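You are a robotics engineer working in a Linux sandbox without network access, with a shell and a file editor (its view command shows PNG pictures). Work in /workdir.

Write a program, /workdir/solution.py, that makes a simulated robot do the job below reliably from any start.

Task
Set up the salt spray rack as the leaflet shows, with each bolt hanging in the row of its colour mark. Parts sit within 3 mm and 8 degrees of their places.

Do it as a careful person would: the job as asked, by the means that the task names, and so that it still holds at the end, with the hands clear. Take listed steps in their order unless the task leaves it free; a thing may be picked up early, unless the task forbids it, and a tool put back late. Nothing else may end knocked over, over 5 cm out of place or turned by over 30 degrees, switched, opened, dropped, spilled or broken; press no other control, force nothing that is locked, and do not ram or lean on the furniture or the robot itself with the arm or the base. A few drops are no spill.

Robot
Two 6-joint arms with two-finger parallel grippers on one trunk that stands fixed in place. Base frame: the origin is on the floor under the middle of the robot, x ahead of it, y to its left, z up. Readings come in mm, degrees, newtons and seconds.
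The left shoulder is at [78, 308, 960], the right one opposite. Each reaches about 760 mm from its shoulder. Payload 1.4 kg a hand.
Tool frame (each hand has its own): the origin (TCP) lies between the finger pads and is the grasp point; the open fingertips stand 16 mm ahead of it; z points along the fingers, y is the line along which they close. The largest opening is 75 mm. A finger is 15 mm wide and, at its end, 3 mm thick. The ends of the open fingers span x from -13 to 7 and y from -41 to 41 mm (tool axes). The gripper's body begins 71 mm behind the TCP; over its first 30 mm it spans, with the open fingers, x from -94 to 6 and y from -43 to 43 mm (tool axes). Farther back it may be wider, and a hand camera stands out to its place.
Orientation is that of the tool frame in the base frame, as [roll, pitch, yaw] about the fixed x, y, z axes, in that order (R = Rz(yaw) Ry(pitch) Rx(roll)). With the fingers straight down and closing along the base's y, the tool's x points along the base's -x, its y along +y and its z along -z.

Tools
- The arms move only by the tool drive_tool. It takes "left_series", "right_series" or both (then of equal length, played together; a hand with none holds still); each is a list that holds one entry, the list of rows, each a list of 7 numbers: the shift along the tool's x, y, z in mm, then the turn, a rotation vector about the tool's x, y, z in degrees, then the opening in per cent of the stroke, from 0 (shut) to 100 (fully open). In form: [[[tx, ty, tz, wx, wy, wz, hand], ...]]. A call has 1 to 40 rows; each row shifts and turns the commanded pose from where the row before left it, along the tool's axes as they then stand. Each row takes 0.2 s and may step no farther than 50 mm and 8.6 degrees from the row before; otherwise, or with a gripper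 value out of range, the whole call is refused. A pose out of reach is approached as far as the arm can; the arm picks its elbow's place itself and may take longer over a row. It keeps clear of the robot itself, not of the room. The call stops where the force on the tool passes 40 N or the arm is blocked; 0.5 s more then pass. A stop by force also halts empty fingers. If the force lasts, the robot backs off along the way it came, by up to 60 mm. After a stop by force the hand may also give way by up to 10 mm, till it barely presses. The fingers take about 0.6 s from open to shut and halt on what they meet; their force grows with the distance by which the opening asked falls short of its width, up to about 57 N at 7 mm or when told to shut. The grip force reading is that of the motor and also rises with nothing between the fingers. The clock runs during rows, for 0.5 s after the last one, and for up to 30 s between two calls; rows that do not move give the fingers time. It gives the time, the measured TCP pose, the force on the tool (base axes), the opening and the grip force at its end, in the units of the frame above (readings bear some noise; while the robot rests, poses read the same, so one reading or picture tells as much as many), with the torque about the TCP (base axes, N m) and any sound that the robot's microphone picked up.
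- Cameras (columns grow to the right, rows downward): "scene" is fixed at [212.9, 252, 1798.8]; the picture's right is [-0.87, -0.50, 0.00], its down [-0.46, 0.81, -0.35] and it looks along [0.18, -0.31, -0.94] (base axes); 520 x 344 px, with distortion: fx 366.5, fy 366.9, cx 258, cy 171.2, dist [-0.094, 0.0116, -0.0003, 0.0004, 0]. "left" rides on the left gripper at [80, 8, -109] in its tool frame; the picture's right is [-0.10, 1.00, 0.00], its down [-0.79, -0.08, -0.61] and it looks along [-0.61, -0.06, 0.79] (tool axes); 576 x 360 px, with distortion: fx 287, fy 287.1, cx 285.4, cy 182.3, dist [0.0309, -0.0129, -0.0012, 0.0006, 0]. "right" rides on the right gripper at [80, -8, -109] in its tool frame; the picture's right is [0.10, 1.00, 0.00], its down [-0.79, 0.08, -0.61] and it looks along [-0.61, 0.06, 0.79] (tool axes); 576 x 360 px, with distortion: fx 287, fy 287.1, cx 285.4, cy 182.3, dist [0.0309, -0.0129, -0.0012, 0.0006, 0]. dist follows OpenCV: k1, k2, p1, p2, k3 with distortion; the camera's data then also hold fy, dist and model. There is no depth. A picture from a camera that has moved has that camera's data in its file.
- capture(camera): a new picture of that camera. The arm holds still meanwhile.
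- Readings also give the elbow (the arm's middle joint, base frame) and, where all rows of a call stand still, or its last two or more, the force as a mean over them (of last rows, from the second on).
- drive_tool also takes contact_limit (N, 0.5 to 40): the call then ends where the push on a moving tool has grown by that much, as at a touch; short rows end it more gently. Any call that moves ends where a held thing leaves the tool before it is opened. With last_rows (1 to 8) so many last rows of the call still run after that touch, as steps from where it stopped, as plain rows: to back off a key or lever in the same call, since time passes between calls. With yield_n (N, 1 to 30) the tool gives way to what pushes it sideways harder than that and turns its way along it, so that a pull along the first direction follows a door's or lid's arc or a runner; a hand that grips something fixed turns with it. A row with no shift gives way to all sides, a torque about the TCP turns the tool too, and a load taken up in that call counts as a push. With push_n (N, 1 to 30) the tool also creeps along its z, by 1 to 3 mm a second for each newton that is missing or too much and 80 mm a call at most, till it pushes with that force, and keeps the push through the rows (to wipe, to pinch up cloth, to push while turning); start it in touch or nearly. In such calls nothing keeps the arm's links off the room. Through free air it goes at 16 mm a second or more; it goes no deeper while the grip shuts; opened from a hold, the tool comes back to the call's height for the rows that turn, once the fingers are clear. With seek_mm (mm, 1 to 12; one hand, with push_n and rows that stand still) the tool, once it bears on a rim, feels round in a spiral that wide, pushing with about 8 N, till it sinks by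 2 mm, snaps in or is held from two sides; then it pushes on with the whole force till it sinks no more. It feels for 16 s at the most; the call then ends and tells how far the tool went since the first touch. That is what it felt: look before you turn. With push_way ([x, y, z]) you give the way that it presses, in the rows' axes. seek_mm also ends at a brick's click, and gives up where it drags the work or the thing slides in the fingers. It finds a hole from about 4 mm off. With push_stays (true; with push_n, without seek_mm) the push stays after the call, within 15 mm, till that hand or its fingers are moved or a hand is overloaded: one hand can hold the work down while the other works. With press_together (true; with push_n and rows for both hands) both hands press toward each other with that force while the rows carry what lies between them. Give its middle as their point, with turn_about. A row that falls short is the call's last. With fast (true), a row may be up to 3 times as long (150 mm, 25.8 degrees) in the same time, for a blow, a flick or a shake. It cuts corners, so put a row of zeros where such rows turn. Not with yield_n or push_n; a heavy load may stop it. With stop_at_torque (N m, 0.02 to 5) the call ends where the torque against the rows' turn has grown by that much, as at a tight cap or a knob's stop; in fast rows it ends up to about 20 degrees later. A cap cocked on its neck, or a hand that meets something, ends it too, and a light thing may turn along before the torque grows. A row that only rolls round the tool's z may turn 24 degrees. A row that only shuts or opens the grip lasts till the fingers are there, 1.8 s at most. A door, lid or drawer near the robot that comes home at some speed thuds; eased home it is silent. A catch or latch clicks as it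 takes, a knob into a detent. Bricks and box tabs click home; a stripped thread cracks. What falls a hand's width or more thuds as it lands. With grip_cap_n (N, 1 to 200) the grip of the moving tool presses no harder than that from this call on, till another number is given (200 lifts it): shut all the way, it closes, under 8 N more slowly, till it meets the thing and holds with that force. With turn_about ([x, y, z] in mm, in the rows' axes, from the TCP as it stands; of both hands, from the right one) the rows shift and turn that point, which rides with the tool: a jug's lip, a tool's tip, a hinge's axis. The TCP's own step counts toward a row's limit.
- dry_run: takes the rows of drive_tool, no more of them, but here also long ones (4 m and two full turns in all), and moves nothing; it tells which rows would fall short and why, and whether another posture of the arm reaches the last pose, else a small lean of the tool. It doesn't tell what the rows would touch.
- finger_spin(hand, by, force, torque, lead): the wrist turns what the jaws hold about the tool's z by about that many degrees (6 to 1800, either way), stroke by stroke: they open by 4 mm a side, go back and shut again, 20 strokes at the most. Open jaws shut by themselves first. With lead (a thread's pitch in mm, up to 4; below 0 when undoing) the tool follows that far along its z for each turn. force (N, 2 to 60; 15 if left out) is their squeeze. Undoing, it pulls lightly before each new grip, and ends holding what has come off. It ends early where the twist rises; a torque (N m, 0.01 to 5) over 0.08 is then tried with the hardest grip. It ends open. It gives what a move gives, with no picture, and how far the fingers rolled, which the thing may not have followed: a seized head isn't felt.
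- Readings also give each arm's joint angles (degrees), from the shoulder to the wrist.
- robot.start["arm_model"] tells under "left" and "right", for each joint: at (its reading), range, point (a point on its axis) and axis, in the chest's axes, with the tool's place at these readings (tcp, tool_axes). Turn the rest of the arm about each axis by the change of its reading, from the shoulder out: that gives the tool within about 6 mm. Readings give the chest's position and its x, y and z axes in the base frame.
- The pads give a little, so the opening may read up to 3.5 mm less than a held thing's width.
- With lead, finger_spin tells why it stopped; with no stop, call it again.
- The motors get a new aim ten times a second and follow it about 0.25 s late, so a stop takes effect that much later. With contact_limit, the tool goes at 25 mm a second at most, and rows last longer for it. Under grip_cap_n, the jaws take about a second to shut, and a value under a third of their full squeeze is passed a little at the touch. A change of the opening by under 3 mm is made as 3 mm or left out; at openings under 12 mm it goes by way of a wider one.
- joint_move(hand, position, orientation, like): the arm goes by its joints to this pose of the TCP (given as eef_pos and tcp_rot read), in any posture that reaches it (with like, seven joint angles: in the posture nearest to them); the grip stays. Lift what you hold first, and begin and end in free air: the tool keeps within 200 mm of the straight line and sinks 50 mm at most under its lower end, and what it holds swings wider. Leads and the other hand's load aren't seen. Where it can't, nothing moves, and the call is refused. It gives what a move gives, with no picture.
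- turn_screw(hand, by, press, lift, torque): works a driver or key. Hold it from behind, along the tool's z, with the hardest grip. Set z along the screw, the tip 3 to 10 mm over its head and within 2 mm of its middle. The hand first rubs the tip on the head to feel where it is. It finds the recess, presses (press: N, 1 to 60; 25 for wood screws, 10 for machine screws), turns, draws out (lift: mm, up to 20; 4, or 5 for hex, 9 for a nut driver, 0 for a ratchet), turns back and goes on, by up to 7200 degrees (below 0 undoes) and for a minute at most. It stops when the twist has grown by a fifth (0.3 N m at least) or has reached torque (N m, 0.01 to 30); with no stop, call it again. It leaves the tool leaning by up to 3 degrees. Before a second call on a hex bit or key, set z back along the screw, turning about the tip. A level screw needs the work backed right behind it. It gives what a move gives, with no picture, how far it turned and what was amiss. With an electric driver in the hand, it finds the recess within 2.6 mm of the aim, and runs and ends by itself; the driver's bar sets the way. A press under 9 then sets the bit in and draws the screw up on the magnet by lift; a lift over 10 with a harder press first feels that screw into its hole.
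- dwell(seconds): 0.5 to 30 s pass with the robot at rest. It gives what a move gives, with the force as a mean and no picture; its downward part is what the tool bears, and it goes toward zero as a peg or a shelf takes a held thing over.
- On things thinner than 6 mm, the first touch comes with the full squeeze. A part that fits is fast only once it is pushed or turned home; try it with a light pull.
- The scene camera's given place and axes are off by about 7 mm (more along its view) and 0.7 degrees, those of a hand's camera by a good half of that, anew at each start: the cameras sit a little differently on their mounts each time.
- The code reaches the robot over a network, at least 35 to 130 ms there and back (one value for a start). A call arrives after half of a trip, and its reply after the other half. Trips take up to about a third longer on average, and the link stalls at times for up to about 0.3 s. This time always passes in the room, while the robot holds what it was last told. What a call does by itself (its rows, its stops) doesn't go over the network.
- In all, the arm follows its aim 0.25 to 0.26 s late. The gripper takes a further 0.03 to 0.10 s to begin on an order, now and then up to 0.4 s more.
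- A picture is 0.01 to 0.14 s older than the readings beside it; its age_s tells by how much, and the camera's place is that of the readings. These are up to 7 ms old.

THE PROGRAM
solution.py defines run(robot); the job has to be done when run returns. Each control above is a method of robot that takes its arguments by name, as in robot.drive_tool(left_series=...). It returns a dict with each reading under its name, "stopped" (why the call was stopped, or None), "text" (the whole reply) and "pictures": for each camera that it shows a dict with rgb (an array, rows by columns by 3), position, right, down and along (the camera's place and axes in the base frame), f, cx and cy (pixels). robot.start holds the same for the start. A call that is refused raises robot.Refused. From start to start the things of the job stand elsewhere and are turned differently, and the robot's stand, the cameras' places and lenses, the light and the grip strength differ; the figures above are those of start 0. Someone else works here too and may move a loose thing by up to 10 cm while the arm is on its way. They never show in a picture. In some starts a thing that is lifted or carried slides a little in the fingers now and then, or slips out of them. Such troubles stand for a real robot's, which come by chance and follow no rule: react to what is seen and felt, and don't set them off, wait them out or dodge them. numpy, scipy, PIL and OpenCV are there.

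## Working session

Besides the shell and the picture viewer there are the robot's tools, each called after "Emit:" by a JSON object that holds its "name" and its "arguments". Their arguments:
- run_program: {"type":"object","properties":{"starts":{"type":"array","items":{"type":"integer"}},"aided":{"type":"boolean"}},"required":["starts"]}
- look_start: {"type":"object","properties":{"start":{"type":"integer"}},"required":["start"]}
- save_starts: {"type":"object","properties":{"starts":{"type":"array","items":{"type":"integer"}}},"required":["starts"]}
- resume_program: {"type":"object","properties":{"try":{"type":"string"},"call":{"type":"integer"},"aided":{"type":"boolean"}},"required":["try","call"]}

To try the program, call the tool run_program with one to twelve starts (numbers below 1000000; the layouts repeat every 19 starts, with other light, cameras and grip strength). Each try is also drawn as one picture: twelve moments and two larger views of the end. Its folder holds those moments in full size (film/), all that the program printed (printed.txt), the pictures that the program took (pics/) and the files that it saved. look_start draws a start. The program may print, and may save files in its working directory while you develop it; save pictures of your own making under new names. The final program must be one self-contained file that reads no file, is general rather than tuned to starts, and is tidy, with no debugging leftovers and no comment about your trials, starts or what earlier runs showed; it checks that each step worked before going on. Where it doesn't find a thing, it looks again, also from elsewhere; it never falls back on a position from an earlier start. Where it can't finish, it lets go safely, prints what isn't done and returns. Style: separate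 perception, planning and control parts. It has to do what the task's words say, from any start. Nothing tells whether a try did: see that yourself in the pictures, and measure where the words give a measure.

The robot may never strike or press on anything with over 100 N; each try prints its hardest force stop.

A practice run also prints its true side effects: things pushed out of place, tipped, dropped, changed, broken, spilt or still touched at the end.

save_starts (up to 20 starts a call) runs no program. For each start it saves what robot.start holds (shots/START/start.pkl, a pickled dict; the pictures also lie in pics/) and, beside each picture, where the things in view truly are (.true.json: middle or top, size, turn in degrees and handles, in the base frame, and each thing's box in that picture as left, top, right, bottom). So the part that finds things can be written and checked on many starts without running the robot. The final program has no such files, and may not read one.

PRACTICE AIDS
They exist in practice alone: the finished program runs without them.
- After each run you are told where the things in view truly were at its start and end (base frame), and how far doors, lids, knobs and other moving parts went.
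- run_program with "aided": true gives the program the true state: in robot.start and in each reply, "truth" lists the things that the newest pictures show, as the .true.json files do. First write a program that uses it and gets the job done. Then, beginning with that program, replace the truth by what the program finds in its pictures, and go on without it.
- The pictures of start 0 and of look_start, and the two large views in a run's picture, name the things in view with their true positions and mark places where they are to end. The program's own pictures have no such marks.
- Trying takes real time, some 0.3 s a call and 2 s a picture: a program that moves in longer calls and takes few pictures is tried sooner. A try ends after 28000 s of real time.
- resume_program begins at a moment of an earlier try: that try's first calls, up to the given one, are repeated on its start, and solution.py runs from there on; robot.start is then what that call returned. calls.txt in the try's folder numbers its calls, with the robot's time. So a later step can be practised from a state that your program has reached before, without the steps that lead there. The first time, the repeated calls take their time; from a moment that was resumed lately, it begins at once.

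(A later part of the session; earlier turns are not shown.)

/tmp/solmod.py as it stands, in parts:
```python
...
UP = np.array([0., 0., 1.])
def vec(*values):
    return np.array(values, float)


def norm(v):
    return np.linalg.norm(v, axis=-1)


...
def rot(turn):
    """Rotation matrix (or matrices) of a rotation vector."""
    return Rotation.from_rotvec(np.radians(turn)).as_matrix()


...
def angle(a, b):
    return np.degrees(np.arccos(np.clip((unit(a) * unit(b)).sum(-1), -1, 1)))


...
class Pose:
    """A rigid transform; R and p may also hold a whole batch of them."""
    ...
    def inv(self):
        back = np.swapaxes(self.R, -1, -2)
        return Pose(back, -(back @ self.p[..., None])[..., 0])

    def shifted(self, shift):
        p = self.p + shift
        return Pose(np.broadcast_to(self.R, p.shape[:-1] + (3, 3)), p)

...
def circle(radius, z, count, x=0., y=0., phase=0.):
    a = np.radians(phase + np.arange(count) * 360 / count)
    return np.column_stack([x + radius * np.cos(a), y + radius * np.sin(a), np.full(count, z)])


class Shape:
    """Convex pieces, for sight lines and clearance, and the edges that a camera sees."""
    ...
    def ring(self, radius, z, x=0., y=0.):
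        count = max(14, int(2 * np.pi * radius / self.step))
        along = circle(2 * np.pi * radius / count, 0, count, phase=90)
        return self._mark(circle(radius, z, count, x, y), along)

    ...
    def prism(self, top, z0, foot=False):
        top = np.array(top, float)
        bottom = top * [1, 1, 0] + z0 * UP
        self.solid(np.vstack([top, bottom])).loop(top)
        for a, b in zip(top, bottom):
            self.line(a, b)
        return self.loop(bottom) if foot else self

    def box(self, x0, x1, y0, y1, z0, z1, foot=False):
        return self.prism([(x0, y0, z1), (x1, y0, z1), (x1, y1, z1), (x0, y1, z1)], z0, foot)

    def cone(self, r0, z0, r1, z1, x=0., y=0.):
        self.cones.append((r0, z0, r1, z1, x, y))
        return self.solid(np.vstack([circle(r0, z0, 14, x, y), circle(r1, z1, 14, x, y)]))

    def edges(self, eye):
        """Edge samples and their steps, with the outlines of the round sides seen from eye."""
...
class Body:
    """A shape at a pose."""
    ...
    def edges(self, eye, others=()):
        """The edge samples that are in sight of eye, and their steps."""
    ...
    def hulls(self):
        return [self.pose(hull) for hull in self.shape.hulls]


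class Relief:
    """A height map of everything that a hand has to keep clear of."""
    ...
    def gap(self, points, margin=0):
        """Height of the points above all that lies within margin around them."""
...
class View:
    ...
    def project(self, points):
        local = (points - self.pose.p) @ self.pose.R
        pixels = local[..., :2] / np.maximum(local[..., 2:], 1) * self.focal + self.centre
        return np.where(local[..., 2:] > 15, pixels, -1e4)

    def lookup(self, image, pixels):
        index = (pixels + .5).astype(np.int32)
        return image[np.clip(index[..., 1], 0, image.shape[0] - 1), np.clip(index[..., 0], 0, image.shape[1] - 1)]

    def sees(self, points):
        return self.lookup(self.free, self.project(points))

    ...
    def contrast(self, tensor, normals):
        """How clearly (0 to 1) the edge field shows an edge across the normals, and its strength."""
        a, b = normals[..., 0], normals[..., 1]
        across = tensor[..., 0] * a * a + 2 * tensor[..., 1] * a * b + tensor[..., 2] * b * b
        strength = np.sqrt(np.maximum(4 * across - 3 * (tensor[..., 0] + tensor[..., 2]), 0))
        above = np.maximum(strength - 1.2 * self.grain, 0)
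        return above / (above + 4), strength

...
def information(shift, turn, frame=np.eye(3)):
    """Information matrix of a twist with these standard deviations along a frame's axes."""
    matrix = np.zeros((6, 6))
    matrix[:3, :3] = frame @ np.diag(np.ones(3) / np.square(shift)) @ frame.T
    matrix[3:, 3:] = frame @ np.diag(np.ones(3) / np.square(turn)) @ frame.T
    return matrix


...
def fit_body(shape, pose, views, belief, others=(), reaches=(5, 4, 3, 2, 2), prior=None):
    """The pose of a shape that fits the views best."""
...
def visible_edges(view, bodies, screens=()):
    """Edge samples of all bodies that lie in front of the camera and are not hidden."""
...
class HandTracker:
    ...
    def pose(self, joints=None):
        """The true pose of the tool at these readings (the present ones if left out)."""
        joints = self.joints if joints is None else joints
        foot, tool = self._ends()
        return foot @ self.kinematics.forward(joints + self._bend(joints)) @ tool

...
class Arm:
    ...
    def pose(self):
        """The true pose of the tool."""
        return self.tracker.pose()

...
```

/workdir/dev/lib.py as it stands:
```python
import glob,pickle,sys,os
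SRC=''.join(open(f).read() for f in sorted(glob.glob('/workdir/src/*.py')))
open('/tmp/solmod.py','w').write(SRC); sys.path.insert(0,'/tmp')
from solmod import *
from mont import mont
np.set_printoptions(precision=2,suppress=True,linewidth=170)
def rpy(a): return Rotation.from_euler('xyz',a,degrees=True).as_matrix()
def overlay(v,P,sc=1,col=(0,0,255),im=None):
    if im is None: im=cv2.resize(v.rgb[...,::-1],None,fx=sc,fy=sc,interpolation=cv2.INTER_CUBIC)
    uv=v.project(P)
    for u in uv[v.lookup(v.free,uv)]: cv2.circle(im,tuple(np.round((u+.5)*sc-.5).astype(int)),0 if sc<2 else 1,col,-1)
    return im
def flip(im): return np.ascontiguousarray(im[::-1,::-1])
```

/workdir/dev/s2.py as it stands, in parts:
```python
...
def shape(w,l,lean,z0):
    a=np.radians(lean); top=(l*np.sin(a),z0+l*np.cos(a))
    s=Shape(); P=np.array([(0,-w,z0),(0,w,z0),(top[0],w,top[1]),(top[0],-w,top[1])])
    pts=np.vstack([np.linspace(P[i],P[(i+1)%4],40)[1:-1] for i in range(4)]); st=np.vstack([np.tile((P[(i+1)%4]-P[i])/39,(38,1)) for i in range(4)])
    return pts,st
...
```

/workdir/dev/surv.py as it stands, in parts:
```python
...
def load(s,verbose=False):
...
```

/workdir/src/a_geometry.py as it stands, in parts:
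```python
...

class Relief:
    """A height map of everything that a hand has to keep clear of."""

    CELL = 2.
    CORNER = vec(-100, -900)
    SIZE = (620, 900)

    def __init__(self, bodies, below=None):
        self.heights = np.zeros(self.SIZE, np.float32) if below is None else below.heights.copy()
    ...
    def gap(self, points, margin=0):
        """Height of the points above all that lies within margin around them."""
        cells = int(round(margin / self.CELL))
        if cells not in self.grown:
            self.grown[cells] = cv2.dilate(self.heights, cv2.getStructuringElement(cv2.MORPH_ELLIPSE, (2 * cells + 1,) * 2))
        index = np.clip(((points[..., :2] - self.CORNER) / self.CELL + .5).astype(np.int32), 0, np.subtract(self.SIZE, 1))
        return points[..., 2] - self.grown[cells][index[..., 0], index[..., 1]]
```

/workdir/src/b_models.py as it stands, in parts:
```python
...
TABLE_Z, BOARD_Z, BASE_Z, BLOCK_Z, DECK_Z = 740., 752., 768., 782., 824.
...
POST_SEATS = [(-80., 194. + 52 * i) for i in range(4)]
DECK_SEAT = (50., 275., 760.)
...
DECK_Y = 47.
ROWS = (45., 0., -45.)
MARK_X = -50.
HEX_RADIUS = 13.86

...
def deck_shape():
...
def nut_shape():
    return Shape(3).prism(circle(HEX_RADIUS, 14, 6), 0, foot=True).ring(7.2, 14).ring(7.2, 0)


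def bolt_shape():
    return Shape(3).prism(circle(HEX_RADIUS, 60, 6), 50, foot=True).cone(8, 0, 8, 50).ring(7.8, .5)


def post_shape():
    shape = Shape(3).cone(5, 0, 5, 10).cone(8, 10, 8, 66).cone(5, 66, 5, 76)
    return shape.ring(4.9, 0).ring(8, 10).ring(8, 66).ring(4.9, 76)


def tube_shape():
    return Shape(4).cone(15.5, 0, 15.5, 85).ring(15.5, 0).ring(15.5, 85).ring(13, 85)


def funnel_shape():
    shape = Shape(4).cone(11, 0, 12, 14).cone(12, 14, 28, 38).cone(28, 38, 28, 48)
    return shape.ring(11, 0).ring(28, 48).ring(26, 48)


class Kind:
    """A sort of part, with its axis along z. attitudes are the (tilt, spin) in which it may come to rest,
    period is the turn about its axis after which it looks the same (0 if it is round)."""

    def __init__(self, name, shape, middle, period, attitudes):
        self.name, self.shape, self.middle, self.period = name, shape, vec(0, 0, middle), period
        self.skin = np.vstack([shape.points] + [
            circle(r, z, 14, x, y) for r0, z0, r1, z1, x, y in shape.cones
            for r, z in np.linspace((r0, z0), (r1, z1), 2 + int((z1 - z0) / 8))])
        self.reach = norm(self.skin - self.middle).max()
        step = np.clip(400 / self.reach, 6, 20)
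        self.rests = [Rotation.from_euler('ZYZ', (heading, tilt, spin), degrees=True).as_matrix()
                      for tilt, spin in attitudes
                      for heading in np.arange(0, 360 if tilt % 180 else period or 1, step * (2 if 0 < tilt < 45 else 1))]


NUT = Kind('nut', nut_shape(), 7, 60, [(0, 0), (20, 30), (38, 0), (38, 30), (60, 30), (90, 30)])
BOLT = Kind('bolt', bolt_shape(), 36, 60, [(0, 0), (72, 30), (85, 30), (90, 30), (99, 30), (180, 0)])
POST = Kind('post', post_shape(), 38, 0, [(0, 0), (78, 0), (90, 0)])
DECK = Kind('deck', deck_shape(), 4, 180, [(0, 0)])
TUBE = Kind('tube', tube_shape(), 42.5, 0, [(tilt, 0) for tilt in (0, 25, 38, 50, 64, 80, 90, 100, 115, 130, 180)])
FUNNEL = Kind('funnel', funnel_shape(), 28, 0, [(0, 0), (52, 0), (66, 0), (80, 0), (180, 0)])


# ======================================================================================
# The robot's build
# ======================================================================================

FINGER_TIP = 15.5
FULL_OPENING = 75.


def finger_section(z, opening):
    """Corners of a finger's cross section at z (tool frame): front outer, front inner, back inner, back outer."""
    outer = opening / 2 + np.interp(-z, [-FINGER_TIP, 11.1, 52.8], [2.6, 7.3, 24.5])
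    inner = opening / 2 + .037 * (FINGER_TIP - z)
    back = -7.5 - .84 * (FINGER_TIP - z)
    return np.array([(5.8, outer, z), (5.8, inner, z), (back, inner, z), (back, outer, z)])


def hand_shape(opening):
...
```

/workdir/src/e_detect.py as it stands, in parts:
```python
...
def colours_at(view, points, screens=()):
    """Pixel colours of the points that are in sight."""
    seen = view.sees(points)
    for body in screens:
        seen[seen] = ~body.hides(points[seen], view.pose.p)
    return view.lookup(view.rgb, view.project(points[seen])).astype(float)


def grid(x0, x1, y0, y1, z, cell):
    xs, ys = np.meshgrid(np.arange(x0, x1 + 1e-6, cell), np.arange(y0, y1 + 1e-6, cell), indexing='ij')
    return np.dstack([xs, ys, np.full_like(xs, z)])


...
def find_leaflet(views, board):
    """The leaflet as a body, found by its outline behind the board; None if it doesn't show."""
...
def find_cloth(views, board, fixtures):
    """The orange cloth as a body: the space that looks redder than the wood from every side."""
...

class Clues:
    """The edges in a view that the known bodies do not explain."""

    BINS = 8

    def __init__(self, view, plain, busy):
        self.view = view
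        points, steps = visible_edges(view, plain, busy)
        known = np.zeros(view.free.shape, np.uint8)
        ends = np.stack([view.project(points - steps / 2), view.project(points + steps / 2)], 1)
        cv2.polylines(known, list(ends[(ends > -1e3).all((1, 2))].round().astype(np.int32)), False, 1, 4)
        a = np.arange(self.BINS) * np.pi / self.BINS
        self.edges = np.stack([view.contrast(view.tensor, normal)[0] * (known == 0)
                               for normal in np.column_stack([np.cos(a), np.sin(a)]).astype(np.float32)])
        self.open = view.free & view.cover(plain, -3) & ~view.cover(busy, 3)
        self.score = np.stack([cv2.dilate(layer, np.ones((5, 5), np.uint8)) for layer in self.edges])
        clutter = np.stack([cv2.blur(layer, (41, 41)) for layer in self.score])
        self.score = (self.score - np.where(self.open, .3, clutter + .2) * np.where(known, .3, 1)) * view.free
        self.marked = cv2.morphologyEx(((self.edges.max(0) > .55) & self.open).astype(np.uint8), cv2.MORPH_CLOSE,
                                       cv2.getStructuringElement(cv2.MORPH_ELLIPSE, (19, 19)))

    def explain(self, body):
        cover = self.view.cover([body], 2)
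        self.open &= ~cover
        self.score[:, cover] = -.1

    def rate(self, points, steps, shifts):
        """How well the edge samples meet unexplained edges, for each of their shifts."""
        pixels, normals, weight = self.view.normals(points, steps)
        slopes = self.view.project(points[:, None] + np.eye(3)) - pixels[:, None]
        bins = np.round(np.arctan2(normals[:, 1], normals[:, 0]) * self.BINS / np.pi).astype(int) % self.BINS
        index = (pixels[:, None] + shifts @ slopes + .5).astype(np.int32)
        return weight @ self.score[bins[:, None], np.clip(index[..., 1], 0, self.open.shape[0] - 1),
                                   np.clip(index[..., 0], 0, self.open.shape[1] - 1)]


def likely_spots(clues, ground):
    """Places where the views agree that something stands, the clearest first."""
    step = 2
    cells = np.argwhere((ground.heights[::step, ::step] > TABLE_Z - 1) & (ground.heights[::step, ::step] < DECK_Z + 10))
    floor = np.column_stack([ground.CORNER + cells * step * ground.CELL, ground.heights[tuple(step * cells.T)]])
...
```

View /workdir/v/a.png

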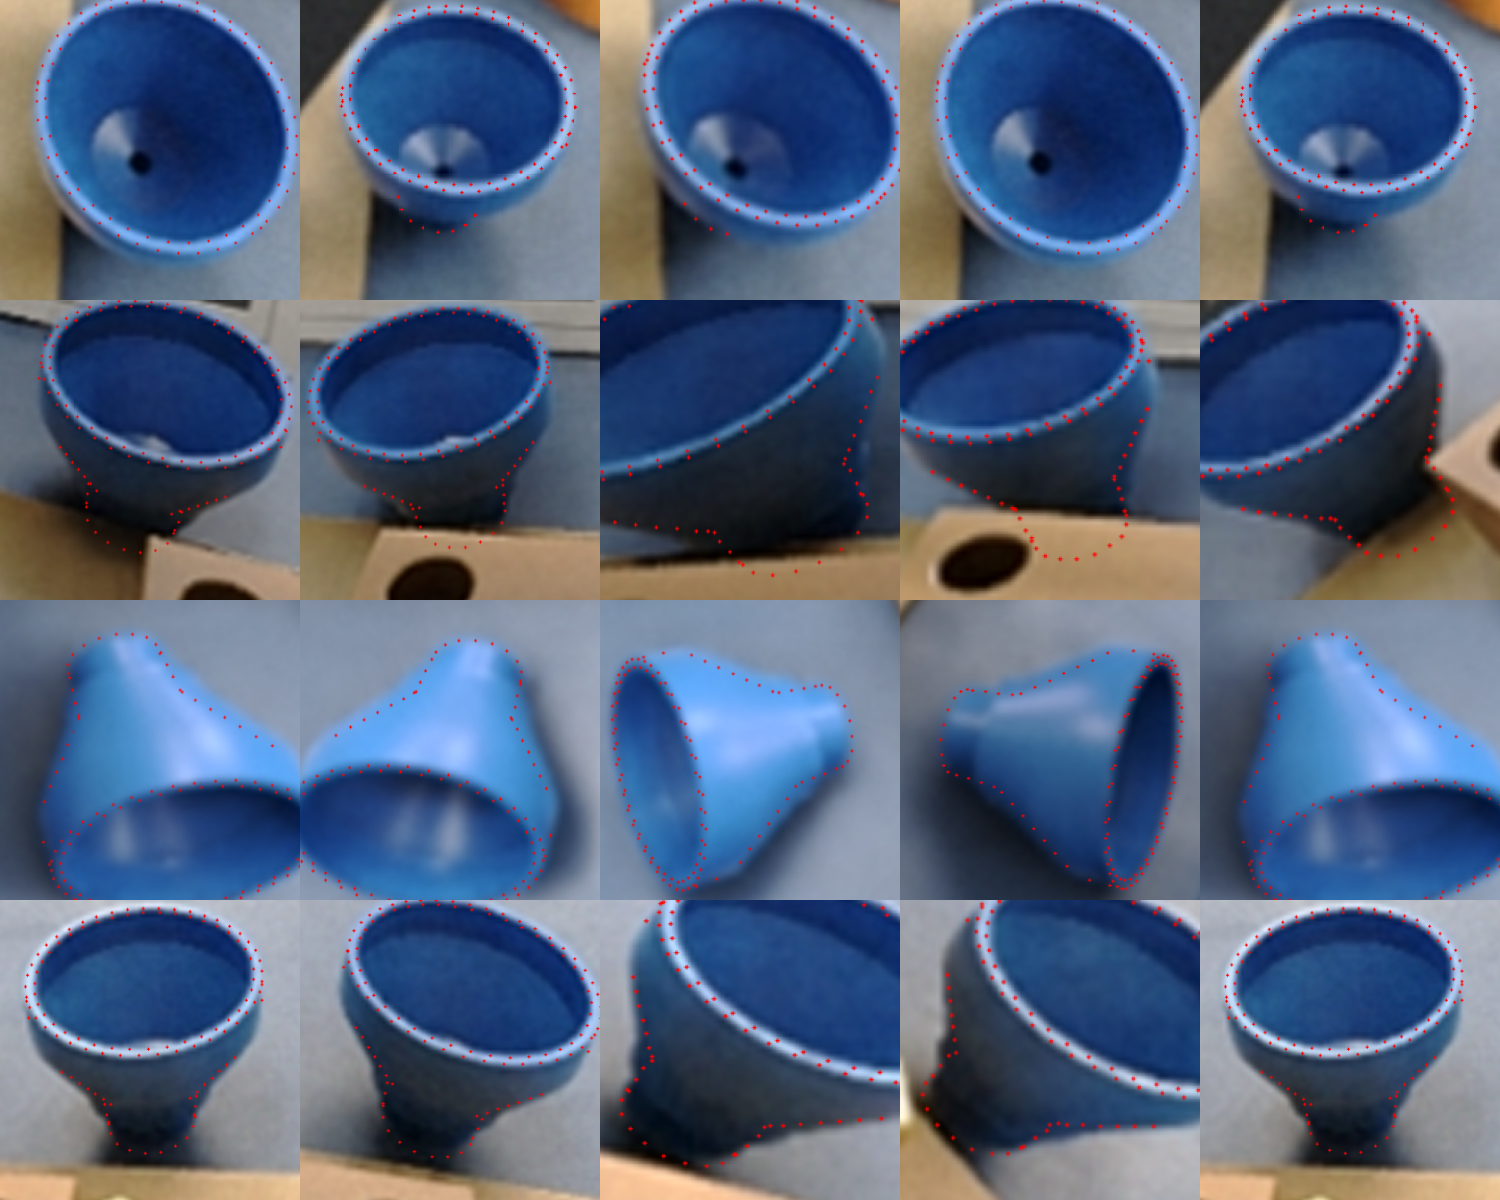

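```bash
cd /workdir && cat > dev/s7.py <<'E'
from surv import *
D=[load(s) for s in sorted(glob.glob('runs/006*'))]
def funnel(p):
    s=Shape(3).cone(p['r0'],0,p['r0'],p['z1']).cone(p['r1'],p['z1'],p['r2'],p['z2']).cone(p['r2'],p['z2'],p['r2'],p['z3'])
    return s.ring(p['r0'],0).ring(p['r2'],p['z3']).ring(p['ri'],p['z3']).ring(p['r1'],p['z1'])
def tube(p): return Shape(4).cone(p['r'],0,p['r'],85).ring(p['r'],0).ring(p['r'],85).ring(p['ri'],85)
def nut(p): return Shape(3).prism(circle(p['r'],p['h'],6),0,foot=True).ring(p['ri'],p['h']).ring(p['ri'],0)
def bolt(p): return Shape(3).prism(circle(p['r'],60,6),p['h'],foot=True).cone(p['rs'],0,p['rs'],p['h']).ring(p['rt'],p['zt'])
for name,mk,p,mid,sp in (('funnel',funnel,dict(r0=11.5,z1=9,r1=13.5,r2=28,z2=39,z3=48,ri=25.5),24,0),('tube',tube,dict(r=15.5,ri=13),42.5,0),('nut',nut,dict(r=13.86,h=14,ri=7.2),7,30),('bolt',bolt,dict(r=13.86,h=50,rs=8,rt=7.8,zt=.5),30,30)):
    items=[]
    for board,fx,views,truth,W,shots in D:
        for t in [t for t in truth if name in t['name']][:3]:
            c=W(vec(*t['centre'])); vs=[v for v in views if v.sees(c) and norm(v.pose.p-c)<380]
            if len(vs)<2: continue
            fits=[]
            for h in range(0,360 if t['tilt'] else 60,15):
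                R=rot([0,0,h])@rot([0,t['tilt'],0])@rot([0,0,sp]); fits.append(fit_body(mk(p),Pose(R,c-R@vec(0,0,mid)),vs,information(2,5),fx,(4,3,2)))
            items.append([max(fits,key=lambda f:f.matched).pose,vs,fx])
    def score(q):
        s=mk(q); fs=[fit_body(s,P,vs,information(1,2),fx,(2,2)) for P,vs,fx in items]
        return sum(f.matched-.3*f.visible for f in fs),fs
    best,fs=score(p)
    for step in (1,.5,.5,.25):
        for k in p:
            for d in (step,-step):
                q=dict(p); q[k]+=d; sc,f2=score(q)
                if sc>best: best,p,fs=sc,q,f2; break
        for it,f in zip(items,fs): it[0]=f.pose
    print(name,p,np.round([f.share for f in fs],2))
E
time python dev/s7.py
```

```text
funnel {'r0': 11.5, 'z1': 9, 'r1': 13.5, 'r2': 28, 'z2': 37.0, 'z3': 48, 'ri': 25.75} [0.7  0.64 0.49 0.6 ]
tube {'r': 16.0, 'ri': 13} [0.75 0.69 0.7  0.75]
nut {'r': 13.61, 'h': 13.75, 'ri': 8.7} [0.47 0.63 0.57 0.59 0.51 0.43 0.61 0.7 ]
bolt {'r': 13.61, 'h': 51.25, 'rs': 8, 'rt': 7.8, 'zt': 2.75} [0.49 0.53 0.49 0.55 0.49 0.53 0.49 0.44 0.44 0.35 0.53 0.53]
real	0m19.362s
user	0m18.594s
sys	0m0.408s
```

```bash
cd /workdir && python - <<'E'
p='src/b_models.py'; s=open(p).read()
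s=s.replace("foot=True).ring(7.2, 14).ring(7.2, 0)","foot=True).ring(8.6, 14).ring(8.6, 0)")
s=s.replace("prism(circle(HEX_RADIUS, 60, 6), 50, foot=True).cone(8, 0, 8, 50).ring(7.8, .5)","prism(circle(HEX_RADIUS, 60, 6), 50.5, foot=True).cone(8, 0, 8, 50.5).ring(7.9, 2)")
s=s.replace("HEX_RADIUS = 13.86","HEX_RADIUS = 13.75")
s=s.replace("Shape(4).cone(15.5, 0, 15.5, 85).ring(15.5, 0).ring(15.5, 85).ring(13, 85)","Shape(4).cone(15.8, 0, 15.8, 85).ring(15.8, 0).ring(15.8, 85).ring(13, 85)")
s=s.replace('''Shape(4).cone(11, 0, 12, 14).cone(12, 14, 28, 38).cone(28, 38, 28, 48)
    return shape.ring(11, 0).ring(28, 48).ring(26, 48)''','''Shape(4).cone(11.5, 0, 11.5, 9).cone(13.5, 9, 28, 37.5).cone(28, 37.5, 28, 48)
    return shape.ring(11.5, 0).ring(13.5, 9).ring(28, 48).ring(25.7, 48)''')
i=s.index('class Kind:'); j=s.index('# ====',i)
s=s[:i]+'''class Kind:
    """A sort of part, with its axis along z.

    period: the turn about its axis after which it looks the same (0 if it is round);
    attitudes: the (tilt, spin) in which it may come to rest; force: how hard it is gripped;
    grips: (height on the axis, place along the fingers, spin, width, cost) of the ways to hold it."""

    def __init__(self, name, shape, count, middle, period, attitudes, force, grips):
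        self.name, self.shape, self.count, self.middle = name, shape, count, vec(0, 0, middle)
        self.period, self.force, self.grips = period, force, np.array(grips, float)
        self.skin = np.vstack([shape.points] + [
            circle(r, z, 14, x, y) for r0, z0, r1, z1, x, y in shape.cones
            for r, z in np.linspace((r0, z0), (r1, z1), 2 + int((z1 - z0) / 8))])
        self.length = self.skin[:, 2].max()
        step = np.clip(400 / norm(self.skin - self.middle).max(), 6, 20)
        self.rests = [attitude(heading, tilt, spin) for tilt, spin in attitudes
                      for heading in np.arange(0, 360 if tilt % 180 else period or 1, step)]
        self.spins = Pose(rot(np.arange(0, 360, period or 15)[:, None] * UP))


def attitude(heading, tilt=0., spin=0.):
    return Rotation.from_euler('ZYZ', (heading, tilt, spin), degrees=True).as_matrix()


def hexagon_grips(height, places):
    return [(height, place, spin, 27.7 * np.cos(np.radians(30 - abs(spin))), cost + extra)
            for place, extra in places for spin, cost in ((0, 0), (15, 6), (-15, 6), (30, 5))]


NUT = Kind('nut', nut_shape(), 2, 7, 60, [(0, 0), (20, 30), (38, 0), (38, 30), (60, 30), (90, 30)],
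           45, hexagon_grips(7, ((11, 0), (8, .5))))
BOLT = Kind('bolt', bolt_shape(), 6, 36, 60, [(0, 0), (72, 30), (85, 30), (90, 30), (99, 30), (180, 0)],
            200, hexagon_grips(55, ((11, 0), (8, .5))))
POST = Kind('post', post_shape(), 4, 38, 0, [(0, 0), (78, 0), (90, 0)], 200, [(58, 6, 0, 16, 0), (58, 12, 0, 16, 2)])
DECK = Kind('deck', deck_shape(), 1, 4, 180, [(0, 0)], 200, [(20, 8, 0, 50, 0), (20, 8, 90, 10, 0)])
TUBE = Kind('tube', tube_shape(), 1, 42.5, 0, [(tilt, 0) for tilt in (0, 25, 38, 50, 64, 80, 90, 100, 115, 130, 180)],
            20, [(72, 6, 0, 31, 0), (72, 11, 0, 31, 1)])
FUNNEL = Kind('funnel', funnel_shape(), 1, 28, 0, [(0, 0), (52, 0), (66, 0), (80, 0), (180, 0)],
              12, [(43, 11, 0, 56, 0), (43, 8, 0, 56, 1)])
KINDS = (NUT, BOLT, POST, DECK, TUBE, FUNNEL)


class Part(Body):
    """A part of the rack; a bolt also has a finish."""

    def __init__(self, kind, pose, finish=None):
        super().__init__(kind.shape, pose)
        self.kind, self.finish = kind, finish

    @property
    def middle(self):
        return self.pose(self.kind.middle)


'''+s[j:]
open(p,'w').write(s)

p='src/e_detect.py'; s=open(p).read()
i=s.index('class Clues:')
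s=s[:i]+'''class Clues:
    """The edges in a view that the known bodies do not explain; busy bodies carry patterns of their own."""

    BINS = 8

    def __init__(self, view, plain, busy):
        self.view = view
        points, steps = visible_edges(view, plain, busy)
        known = np.zeros(view.free.shape, np.uint8)
        ends = np.stack([view.project(points - steps / 2), view.project(points + steps / 2)], 1)
        cv2.polylines(known, list(ends[(ends > -1e3).all((1, 2))].round().astype(np.int32)), False, 1, 4)
        normals = circle(1, 0, 2 * self.BINS)[:self.BINS].astype(np.float32)
        self.edges = np.dstack([view.contrast(view.tensor, normal)[0] * (known == 0) for normal in normals])
        self.open = view.free & view.cover(plain, -3) & ~view.cover(busy, 3)
        near = cv2.dilate(self.edges, np.ones((5, 5), np.uint8))
        chance = np.where(self.open[..., None], .3, cv2.blur(near, (41, 41)) + .2) * np.where(known, .3, 1)[..., None]
        self.score = ((near - chance) * view.free[..., None]).astype(np.float32)
        self.marked = cv2.morphologyEx(((self.edges.max(2) > .55) & self.open).astype(np.uint8), cv2.MORPH_CLOSE,
                                       cv2.getStructuringElement(cv2.MORPH_ELLIPSE, (19, 19)))

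    def explain(self, body):
        cover = self.view.cover([body], 2)
        self.open &= ~cover
        self.edges[cover], self.score[cover] = 0, -.1

    def _read(self, layers, pixels, normals):
        bins = np.round(np.arctan2(normals[..., 1], normals[..., 0]) * self.BINS / np.pi).astype(int) % self.BINS
        index = (pixels + .5).astype(np.int32)
        return layers[np.clip(index[..., 1], 0, layers.shape[0] - 1), np.clip(index[..., 0], 0, layers.shape[1] - 1), bins]

    def rate(self, points, steps, shifts):
        """How well the edge samples meet unexplained edges, for each of their shifts."""
        pixels, normals, weight = self.view.normals(points, steps)
        slopes = self.view.project(points[:, None] + np.eye(3)) - pixels[:, None]
        return weight @ self._read(self.score, pixels[:, None] + shifts @ slopes, normals[:, None])

    def support(self, body, screens):
        """The amount of the body's edges that lies on unexplained edges, and their whole amount."""
        pixels, normals, weight = self.view.normals(*body.edges(self.view.pose.p, screens))
        weight = weight * self.view.lookup(self.view.free, pixels)
        return vec(weight @ self._read(self.edges, pixels, normals), weight.sum())


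def likely_spots(clues, ground):
    """Places where the views agree that something stands, as (agreement, place), the clearest first."""
    heights = ground.heights[::2, ::2]
    cells = np.argwhere((heights > TABLE_Z - 1) & (heights < DECK_Z + 10))
    floor = np.column_stack([ground.CORNER + cells * 2 * ground.CELL, heights[tuple(cells.T)]])
    agreement = np.zeros(heights.shape, np.float32)
    for rise in (10, 25, 50):
        seen, marked = 1., 0.
        for clue in clues:
            pixels = clue.view.project(floor + rise * UP)
            seen = seen + clue.view.lookup(clue.open, pixels)
            marked = marked + clue.view.lookup(clue.open * clue.marked, pixels)
        agreement[tuple(cells.T)] += np.maximum(marked / seen - .35, 0)
    agreement = cv2.GaussianBlur(agreement, (0, 0), 2)
    peaks = np.argwhere((agreement > .04) & (agreement == cv2.dilate(agreement, np.ones((9, 9), np.uint8))))
    return sorted(((agreement[tuple(peak)], ground.CORNER + peak * 2 * ground.CELL) for peak in peaks),
                  key=lambda spot: -spot[0])


def resting_places(kind, turn, spots, ground):
    """Where the part's middle lies when it rests over those of the spots that bear it in this attitude."""
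    skin = (kind.skin - kind.middle) @ turn.T
    skin = skin[skin[:, 2] < skin[:, 2].min() + (60 if kind is TUBE else 22)]
    gaps = ground.gap(np.column_stack([spots, 0 * spots[:, 0]])[:, None] + skin)
    lowest = gaps.min(1)
    touching = gaps < lowest[:, None] + 2.5
    borne = (touching @ (skin @ circle(1, 0, 6).T > -4)).all(1) & (-lowest > TABLE_Z) & (-lowest < DECK_Z + 70)
    return np.column_stack([spots, -lowest])[borne]


def guess_pose(kind, spot, clues, ground):
    """The best rough pose of a part that covers a spot, with its rating."""
    offsets, best = grid(-60, 60, -60, 60, 0, 3).reshape(-1, 3)[:, :2], (0, None)
    for turn in kind.rests:
        axis = turn[:2, 2] * kind.length * .4
        along = np.clip(offsets @ axis / (axis @ axis + 1e-6), -1, 1)
        near = norm(offsets - along[:, None] * axis) < (50 if kind is DECK else 26 if kind is FUNNEL else 19)
        places = resting_places(kind, turn, offsets[near] + spot, ground)
        if len(places):
            centre = np.median(places, 0)
            body = Body(kind.shape, Pose(turn, centre - turn @ kind.middle))
            rating = sum(2 * clue.rate(*(array[::2] for array in body.edges(clue.view.pose.p)), places - centre)
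                         for clue in clues)
            if rating.max() > best[0]:
                best = (rating.max(), body.pose.shifted(places[rating.argmax()] - centre))
    return best


def tube_way_round(pose, views):
    """The tube's pose with z toward its open end: the scale's rings run nearer to that end."""
    def ring(view, height):
        eye = pose.inv()(view.pose.p)
        arc = circle(15.5, 0, 48, phase=np.degrees(np.arctan2(eye[1], eye[0])))[np.arange(-5, 6)]
        points = pose(arc + (height + np.arange(-4.5, 4.6, .5))[:, None, None] * UP)
        levels = cv2.remap(view.rgb[..., 0].astype(np.float32), view.project(points).astype(np.float32), None,
                           cv2.INTER_LINEAR).mean(1)
        return (np.minimum(levels[:-10], levels[10:]) - levels[5:-5]).max() if view.sees(points).all() else np.nan

    depths = np.array([[ring(view, height) for height in (74, 11)] for view in views])
    top, foot = np.nansum(depths, 0) / (np.isfinite(depths).sum(0) + 1e-6)
    return pose @ Pose(rot([180, 0, 0]), (0, 0, TUBE.length)) if foot > top + 1.5 else pose


def identify(spot, kinds, clues, ground, screens):
    """The part that explains a spot best, how sure that is (1 is sure enough) and its merit."""
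    middle = vec(*spot, 20 - ground.gap(vec(*spot, 0)))
    clues = sorted((clue for clue in clues if clue.view.sees(middle)),
                   key=lambda clue: norm(clue.view.pose.p - middle) / (clue.view.sees(middle + circle(25, 0, 6)).mean() + .1))
    best = (None, 0., 0.)
    for kind in kinds if len(clues) > 1 else ():
        rating, pose = guess_pose(kind, spot, clues[:4], ground)
        if rating > 25:
            fit = fit_body(kind.shape, pose, [clue.view for clue in clues[:6]], information(5, 10), screens, (5, 4, 3, 3, 2, 2))
            part = Part(kind, fit.pose)
            met, whole = sum(clue.support(part, screens) for clue in clues[:6])
            if fit.share * (met - .2 * whole) > best[2]:
                sure = min(fit.share / .38, met / (whole + 10) / .35, fit.matched / 85)
                best = (part, sure, fit.share * (met - .2 * whole))
    if best[0] is not None and best[0].kind is TUBE:
        best[0].pose = tube_way_round(best[0].pose, [clue.view for clue in clues])
    return best


def find_parts(views, wanted, plain, busy, ground):
    """Searches the views for a list of kinds: gives the parts found and the places that need a closer look."""
    clues = [Clues(view, plain, busy) for view in views]
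    kinds, found, doubts, tried = [kind for kind in KINDS if kind in wanted], [], [], []
    spots = likely_spots(clues, ground)
    while spots and len(tried) < 12 + len(wanted):
        agreement, spot = spots.pop(0)
        if agreement < .3 and all(sum(part.kind is kind for _, part in found) >= wanted.count(kind) for kind in kinds):
            break
        if all(norm(spot - other) > 14 for other in tried):
            part, sure, merit = identify(spot, kinds, clues, ground, plain + busy + [part for _, part in found])
            if sure >= 1:
                found.append((merit, part))
                for clue in clues:
                    clue.explain(part)
                spots = likely_spots(clues, ground)
            else:
                tried.append(spot)
                doubts.append((sure + agreement, vec(*spot, 15 - ground.gap(vec(*spot, 0)))))
    found.sort(key=lambda item: -item[0])
    parts = [part for kind in kinds for part in [part for _, part in found if part.kind is kind][:wanted.count(kind)]]
    return parts, [place for _, place in sorted(doubts, key=lambda doubt: -doubt[0])]


def tone(views, points, board, screens):
    """Yellowness and brightness of a surface, beside those of the board's wood in the same pictures."""
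    wood, tones = board(grid(-100, 120, -390, 390, BOARD_Z, 15).reshape(-1, 3)), []
    for view in views:
        own, reference = colours_at(view, points, screens), colours_at(view, wood, screens)
        if len(own) > 4 and len(reference) > 10:
            r, g, b = np.log(np.median(own, 0) + 10) - np.log(np.median(reference, 0) + 10)
            tones.append(((r + g) / 2 - b, g))
    return np.median(tones, 0) if tones else None
'''
open(p,'w').write(s)
E
cat > dev/s3.py <<'E'
from surv import *
def tk(t): return {'nut':NUT,'bolt':BOLT,'tube':TUBE,'funnel':FUNNEL,'post':POST,'deck':DECK}.get(t['name'].split()[-1])
MID={'nut':7,'bolt':30,'tube':42.5,'funnel':24,'post':38,'deck':15}
for s in sys.argv[1:]:
    board,fx,views,truth,W,shots=load(s)
    t0=time.time(); leaf=find_leaflet(views,board); cloth=find_cloth(views,board,fx)
    known=[Part(POST,board@Pose(None,(x,y,754))) for x,y in POST_SEATS]+[Part(DECK,board@Pose(None,DECK_SEAT))]
    parts,doubts=find_parts(views,[NUT]*2+[BOLT]*6+[TUBE,FUNNEL],fx+known,[leaf,cloth],Relief(fx+[leaf]))
    print(s,len(parts),len(doubts),round(time.time()-t0))
    for p in parts:
        k=p.kind; c=p.pose(vec(0,0,MID[k.name])); t=min((t for t in truth if tk(t) is k),key=lambda t:norm(W(vec(*t['centre']))-c)); e=c-W(vec(*t['centre']))
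        if norm(e)>1.5 or k in(BOLT,TUBE): print('  ',t['name'],e.round(1),round(angle(p.pose.axis,UP)),t['tilt'],tone(views,p.pose(k.skin),board,fx+parts) if k is BOLT else p.pose.axis)
    print([tone(views,board(grid(MARK_X-4,MARK_X+4,DECK_Y+r-10,DECK_Y+r+10,BASE_Z,4).reshape(-1,3)),board,fx+parts) for r in ROWS])
E
python dev/s3.py runs/006_start{19,22} > /tmp/o1 2>&1 & python dev/s3.py runs/006_start{25,33}; wait; cat /tmp/o1
```

```text
runs/006_start25 10 7 84
   black sample bolt [-0.4 -0.2 -0.5] 2 0 [-0.45 -0.75]
   zinc sample bolt [ 0.4  0.2 -0.6] 1 0 [-0.39 -0.32]
   black sample bolt [ 0.4  0.  -0.6] 1 0 [ 0.03 -0.84]
   zinc sample bolt [ 0.6  0.6 -0.8] 1 0 [-0.36 -0.25]
   yellow sample bolt [ 0.2 -0.3 -0.6] 1 0 [ 0.43 -0.37]
   yellow sample bolt [ 0.3 -0.4 -0.5] 1 0 [ 0.42 -0.36]
   fog collector tube [-0.3 -0.9  0.6] 90 90 [-1.    0.05 -0.  ]
[array([-0.31,  0.35]), array([0.45, 0.18]), array([-0.3 , -0.72])]
runs/006_start33 10 4 68
   yellow sample bolt [ 1.   0.5 -0.1] 2 0 [ 0.17 -0.38]
   yellow sample bolt [ 0.2 -0.3  0.2] 1 0 [ 0.26 -0.29]
   black sample bolt [0.2 0.  0.5] 84 84 [-0.42 -1.23]
   black sample bolt [ 0.8 -0.8 -1.9] 85 85 [-0.47 -0.97]
   zinc sample bolt [ 0.2 -0.1 -0.9] 2 0 [-0.1  -0.24]
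   zinc sample bolt [-1.1  0.1 -0.6] 84 83 [-0.45 -0.43]
   fog collector tube [1.5 0.4 0.8] 48 51 [0.75 0.   0.66]
[array([-0.26,  0.39]), array([0.5 , 0.21]), array([-0.26, -0.73])]
runs/006_start19 10 4 67
   black sample bolt [ 0.1 -0.2 -0. ] 1 0 [-0.42 -0.62]
   yellow sample bolt [ 0.1 -0.1 -0.5] 1 0 [ 0.24 -0.24]
   zinc sample bolt [ 0.1 -0.3 -0.6] 2 0 [-0.37 -0.16]
   zinc sample bolt [-0.  -0.2 -0.6] 1 0 [-0.13 -0.18]
   yellow sample bolt [-0.  -0.5  0.4] 2 0 [-0.03 -0.35]
   black sample bolt [-0.1 -0.1  0.7] 1 0 [-0.4  -0.75]
   fog collector tube [-0.4 -0.2  0.3] 90 90 [-1.    0.04  0.  ]
[array([-0.26,  0.37]), array([0.48, 0.21]), array([-0.31, -0.63])]
runs/006_start22 10 4 70
   black sample bolt [ 0.1 -0.2  0.1] 1 0 [-0.39 -0.66]
   zinc sample bolt [ 0.3 -0.1 -1. ] 2 0 [-0.14 -0.29]
   yellow sample bolt [ 0.5 -0.2 -0.2] 86 85 [ 0.07 -0.6 ]
   yellow sample bolt [ 0.1 -0.3 -0.3] 1 0 [ 0.51 -0.47]
   black sample bolt [ 0.2 -0.1  1. ] 85 85 [-0.34 -1.42]
   zinc sample bolt [-0.2 -0.1 -0.4] 1 0 [-0.14 -0.25]
   fog collector tube [ 0.2 -0.2  0.6] 0 0 [-0. -0.  1.]
[array([-0.31,  0.37]), array([0.51, 0.19]), array([-0.29, -0.74])]
```

```bash
cd /workdir && python - <<'E'
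p='src/e_detect.py'; s=open(p).read()
i=s.index('def tone(')
s=s[:i]+'''def tone(views, body, board, screens):
    """Yellowness and brightness of a body, beside those of the board's wood in the same pictures."""
    wood, tones = board(grid(-100, 120, -390, 390, BOARD_Z, 15).reshape(-1, 3)), []
    for view in views:
        middle = np.vstack(body.hulls()).mean(0)
        nearer = [other for other in screens if isinstance(other, Part) and other is not body
                  and norm(other.middle - view.pose.p) < norm(middle - view.pose.p) - 15]
        own = view.rgb[view.cover([body], -2) & view.free & ~view.cover(nearer)].astype(float)
        reference = colours_at(view, wood, screens)
        if len(own) > 60 and len(reference) > 10:
            r, g, b = (np.log(own + 8) - np.log(np.median(reference, 0) + 8)).T
            tones.append((np.median((r + g) / 2 - b), np.median(g)))
    return np.median(tones, 0) if tones else None
'''
open(p,'w').write(s)
s=open('dev/s3.py').read()
s=s.replace("tone(views,p.pose(k.skin),board,fx+parts)","tone(views,p,board,fx+parts)").replace("board(grid(MARK_X-4,MARK_X+4,DECK_Y+r-10,DECK_Y+r+10,BASE_Z,4).reshape(-1,3))","Body(Shape().box(MARK_X-7,MARK_X+7,DECK_Y+r-15,DECK_Y+r+15,767.9,768),board)")
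open('dev/s3.py','w').write(s)
E
OMP_NUM_THREADS=1 OPENBLAS_NUM_THREADS=1 python -m cProfile -s tottime dev/s3.py runs/006_start19 | head -40 & OMP_NUM_THREADS=1 OPENBLAS_NUM_THREADS=1 python dev/s3.py runs/006_start{25,33,22} | grep -v tube; wait
```

```text
runs/006_start19 10 4 77
   black sample bolt [ 0.1 -0.2 -0. ] 1 0 [-0.32 -1.46]
   yellow sample bolt [ 0.1 -0.1 -0.5] 1 0 [ 0.37 -0.09]
   zinc sample bolt [ 0.1 -0.3 -0.6] 2 0 [-0.27 -0.12]
   zinc sample bolt [-0.  -0.2 -0.6] 1 0 [-0.34  0.08]
   yellow sample bolt [-0.  -0.5  0.4] 2 0 [ 0.39 -0.14]
   black sample bolt [-0.1 -0.1  0.7] 1 0 [-0.36 -1.39]
   fog collector tube [-0.4 -0.2  0.3] 90 90 [-1.    0.04  0.  ]
[array([-0.27,  0.38]), array([0.54, 0.22]), array([-0.32, -0.63])]
         11953650 function calls (11938933 primitive calls) in 81.246 seconds

   Ordered by: internal time

   ncalls  tottime  percall  cumtime  percall filename:lineno(function)
     9916   16.278    0.002   23.380    0.002 solmod.py:227(gap)
     9898   12.132    0.001   37.448    0.004 solmod.py:949(resting_places)
    82762    7.506    0.000    7.903    0.000 _methods.py:98(_clip)
    42826    4.680    0.000    9.552    0.000 solmod.py:160(hides)
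    24004    4.046    0.000    5.841    0.000 solmod.py:912(_read)
    77761    3.990    0.000    4.010    0.000 solmod.py:524(project)
   592380    3.937    0.000    3.937    0.000 {method 'reduce' of 'numpy.ufunc' objects}
    23786    2.411    0.000   11.481    0.000 solmod.py:917(rate)
    25056    1.369    0.000    5.360    0.000 solmod.py:149(edges)
     6298    1.305    0.000    1.863    0.000 solmod.py:529(lookup)
   162881    1.173    0.000    2.401    0.000 _linalg.py:2623(norm)
       56    1.155    0.021   65.793    1.175 solmod.py:960(guess_pose)
   140932    1.112    0.000    1.394    0.000 solmod.py:61(__call__)
    81165    1.005    0.000    1.005    0.000 {method 'astype' of 'numpy.ndarray' objects}
    55010    0.850    0.000    2.940    0.000 solmod.py:113(_samples)
    25056    0.809    0.000   17.591    0.001 solmod.py:187(edges)
     2570    0.743    0.000    0.743    0.000 solmod.py:551(contrast)
    97604    0.681    0.000    1.676    0.000 _methods.py:117(_mean)
    26494    0.599    0.000    2.637    0.000 solmod.py:559(normals)
    55010    0.567    0.000    0.970    0.000 _shape_base_impl.py:1211(tile)
     2320    0.514    0.000    1.878    0.001 solmod.py:565(match)
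    68071    0.477    0.000    0.834    0.000 solmod.py:70(inv)
       10    0.441    0.044    1.239    0.124 solmod.py:892(__init__)
    69344    0.436    0.000    1.496    0.000 solmod.py:21(unit)
    29962    0.408    0.000   25.321    0.001 solmod.py:971(<genexpr>)
   341000    0.389    0.000    8.811    0.000 fromnumeric.py:51(_wrapfunc)
runs/006_start25 10 7 80
   black sample bolt [-0.4 -0.2 -0.5] 2 0 [-0.32 -1.55]
   zinc sample bolt [ 0.4  0.2 -0.6] 1 0 [-0.35 -0.17]
   black sample bolt [ 0.4  0.  -0.6] 1 0 [-0.32 -1.34]
   zinc sample bolt [ 0.6  0.6 -0.8] 1 0 [-0.34 -0.15]
   yellow sample bolt [ 0.2 -0.3 -0.6] 1 0 [ 0.39 -0.16]
   yellow sample bolt [ 0.3 -0.4 -0.5] 1 0 [ 0.43 -0.07]
[array([-0.31,  0.36]), array([0.51, 0.18]), array([-0.3 , -0.73])]
runs/006_start33 10 4 75
   yellow sample bolt [ 1.   0.5 -0.1] 2 0 [ 0.58 -0.35]
   yellow sample bolt [ 0.2 -0.3  0.2] 1 0 [ 0.49 -0.27]
   black sample bolt [0.2 0.  0.5] 84 84 [-0.34 -1.93]
   black sample bolt [ 0.8 -0.8 -1.9] 85 85 [-0.38 -2.01]
   zinc sample bolt [ 0.2 -0.1 -0.9] 2 0 [-0.33  0.03]
   zinc sample bolt [-1.1  0.1 -0.6] 84 83 [-0.36 -0.27]
[array([-0.26,  0.39]), array([0.54, 0.22]), array([-0.27, -0.64])]
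runs/006_start22 10 4 80
   black sample bolt [ 0.1 -0.2  0.1] 1 0 [-0.28 -1.95]
   zinc sample bolt [ 0.3 -0.1 -1. ] 2 0 [-0.27 -0.3 ]
   yellow sample bolt [ 0.5 -0.2 -0.2] 86 85 [ 0.57 -0.6 ]
   yellow sample bolt [ 0.1 -0.3 -0.3] 1 0 [ 0.67 -0.36]
   black sample bolt [ 0.2 -0.1  1. ] 85 85 [-0.38 -1.97]
   zinc sample bolt [-0.2 -0.1 -0.4] 1 0 [-0.3  -0.09]
[array([-0.31,  0.37]), array([0.54, 0.2 ]), array([-0.3 , -0.75])]
```

```bash
cd /workdir && python - <<'E'
p='src/a_geometry.py'; s=open(p).read()
s=s.replace('''        index = np.clip(((points[..., :2] - self.CORNER) / self.CELL + .5).astype(np.int32), 0, np.subtract(self.SIZE, 1))
        return points[..., 2] - self.grown[cells][index[..., 0], index[..., 1]]
''','''        rows, columns = ((points[..., k] - self.CORNER[k]) / self.CELL for k in range(2))
        return points[..., 2] - self.grown[cells].take(cell_index(rows, columns, self.SIZE))
''')
s=s.replace('''class Relief:''','''def cell_index(rows, columns, size):
    """Flat index of the nearest cell of a map or picture."""
    rows, columns = (np.maximum(np.minimum(v + .5, n - 1), 0).astype(np.int32) for v, n in zip((rows, columns), size))
    return rows * size[1] + columns


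class Relief:''')
open(p,'w').write(s)
p='src/c_vision.py'; s=open(p).read()
s=s.replace('''        index = (pixels + .5).astype(np.int32)
        return image[np.clip(index[..., 1], 0, image.shape[0] - 1), np.clip(index[..., 0], 0, image.shape[1] - 1)]
''','''        return image.reshape(-1, *image.shape[2:])[cell_index(pixels[..., 1], pixels[..., 0], image.shape)]
''')
open(p,'w').write(s)
p='src/e_detect.py'; s=open(p).read()
s=s.replace('''        index = (pixels + .5).astype(np.int32)
        return layers[np.clip(index[..., 1], 0, layers.shape[0] - 1), np.clip(index[..., 0], 0, layers.shape[1] - 1), bins]
''','''        return layers.take(cell_index(pixels[..., 1], pixels[..., 0], layers.shape) * self.BINS + bins)
''')
s=s.replace('''    gaps = ground.gap(np.column_stack([spots, 0 * spots[:, 0]])[:, None] + skin)
''','''    gaps = ground.gap(np.moveaxis(np.pad(spots, ((0, 0), (0, 1))).T[:, :, None] + skin.T[:, None], 0, -1))
''')
s=s.replace("skin = skin[skin[:, 2] < skin[:, 2].min() + (60 if kind is TUBE else 22)]","skin = skin[skin[:, 2] < skin[:, 2].min() + (60 if kind is TUBE else 22)]\n    skin = skin[::1 + len(skin) // 70]")
s=s.replace("borne = (touching @ (skin @ circle(1, 0, 6).T > -4)).all(1)","borne = (touching @ (1. * (skin @ circle(1, 0, 6).T > -4))).all(1)")
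s=s.replace('''        if len(places):
            centre''','''        if len(places) > 1:
            centre''')
open(p,'w').write(s)
E
export OMP_NUM_THREADS=1 OPENBLAS_NUM_THREADS=1; python -m cProfile -s tottime dev/s3.py runs/006_start19 | head -24 | tail -13 &  python dev/s3.py runs/006_start{25,33,22} | grep -v bolt; wait
```

```text
   Ordered by: internal time

   ncalls  tottime  percall  cumtime  percall filename:lineno(function)
     9898    4.685    0.000   10.643    0.001 solmod.py:953(resting_places)
    41690    4.579    0.000    9.393    0.000 solmod.py:160(hides)
    74353    3.979    0.000    3.997    0.000 solmod.py:530(project)
   587252    3.785    0.000    3.785    0.000 {method 'reduce' of 'numpy.ufunc' objects}
    22650    2.334    0.000    9.123    0.000 solmod.py:921(rate)
   117246    2.293    0.000    2.750    0.000 solmod.py:202(<genexpr>)
    38826    1.629    0.000    1.629    0.000 {method 'take' of 'numpy.ndarray' objects}
    23920    1.309    0.000    5.071    0.000 solmod.py:149(edges)
       56    1.150    0.021   35.911    0.641 solmod.py:965(guess_pose)
   136388    1.086    0.000    1.384    0.000 solmod.py:61(__call__)
runs/006_start25 10 7 48
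   fog collector tube [-0.3 -0.9  0.6] 90 90 [-1.    0.05 -0.  ]
[array([-0.31,  0.36]), array([0.51, 0.18]), array([-0.3 , -0.73])]
runs/006_start33 10 4 34
   fog collector tube [1.5 0.4 0.8] 48 51 [0.75 0.   0.66]
[array([-0.26,  0.39]), array([0.54, 0.22]), array([-0.27, -0.64])]
runs/006_start22 10 4 26
   fog collector tube [ 0.2 -0.2  0.6] 0 0 [-0. -0.  1.]
[array([-0.31,  0.37]), array([0.54, 0.2 ]), array([-0.3 , -0.75])]
```

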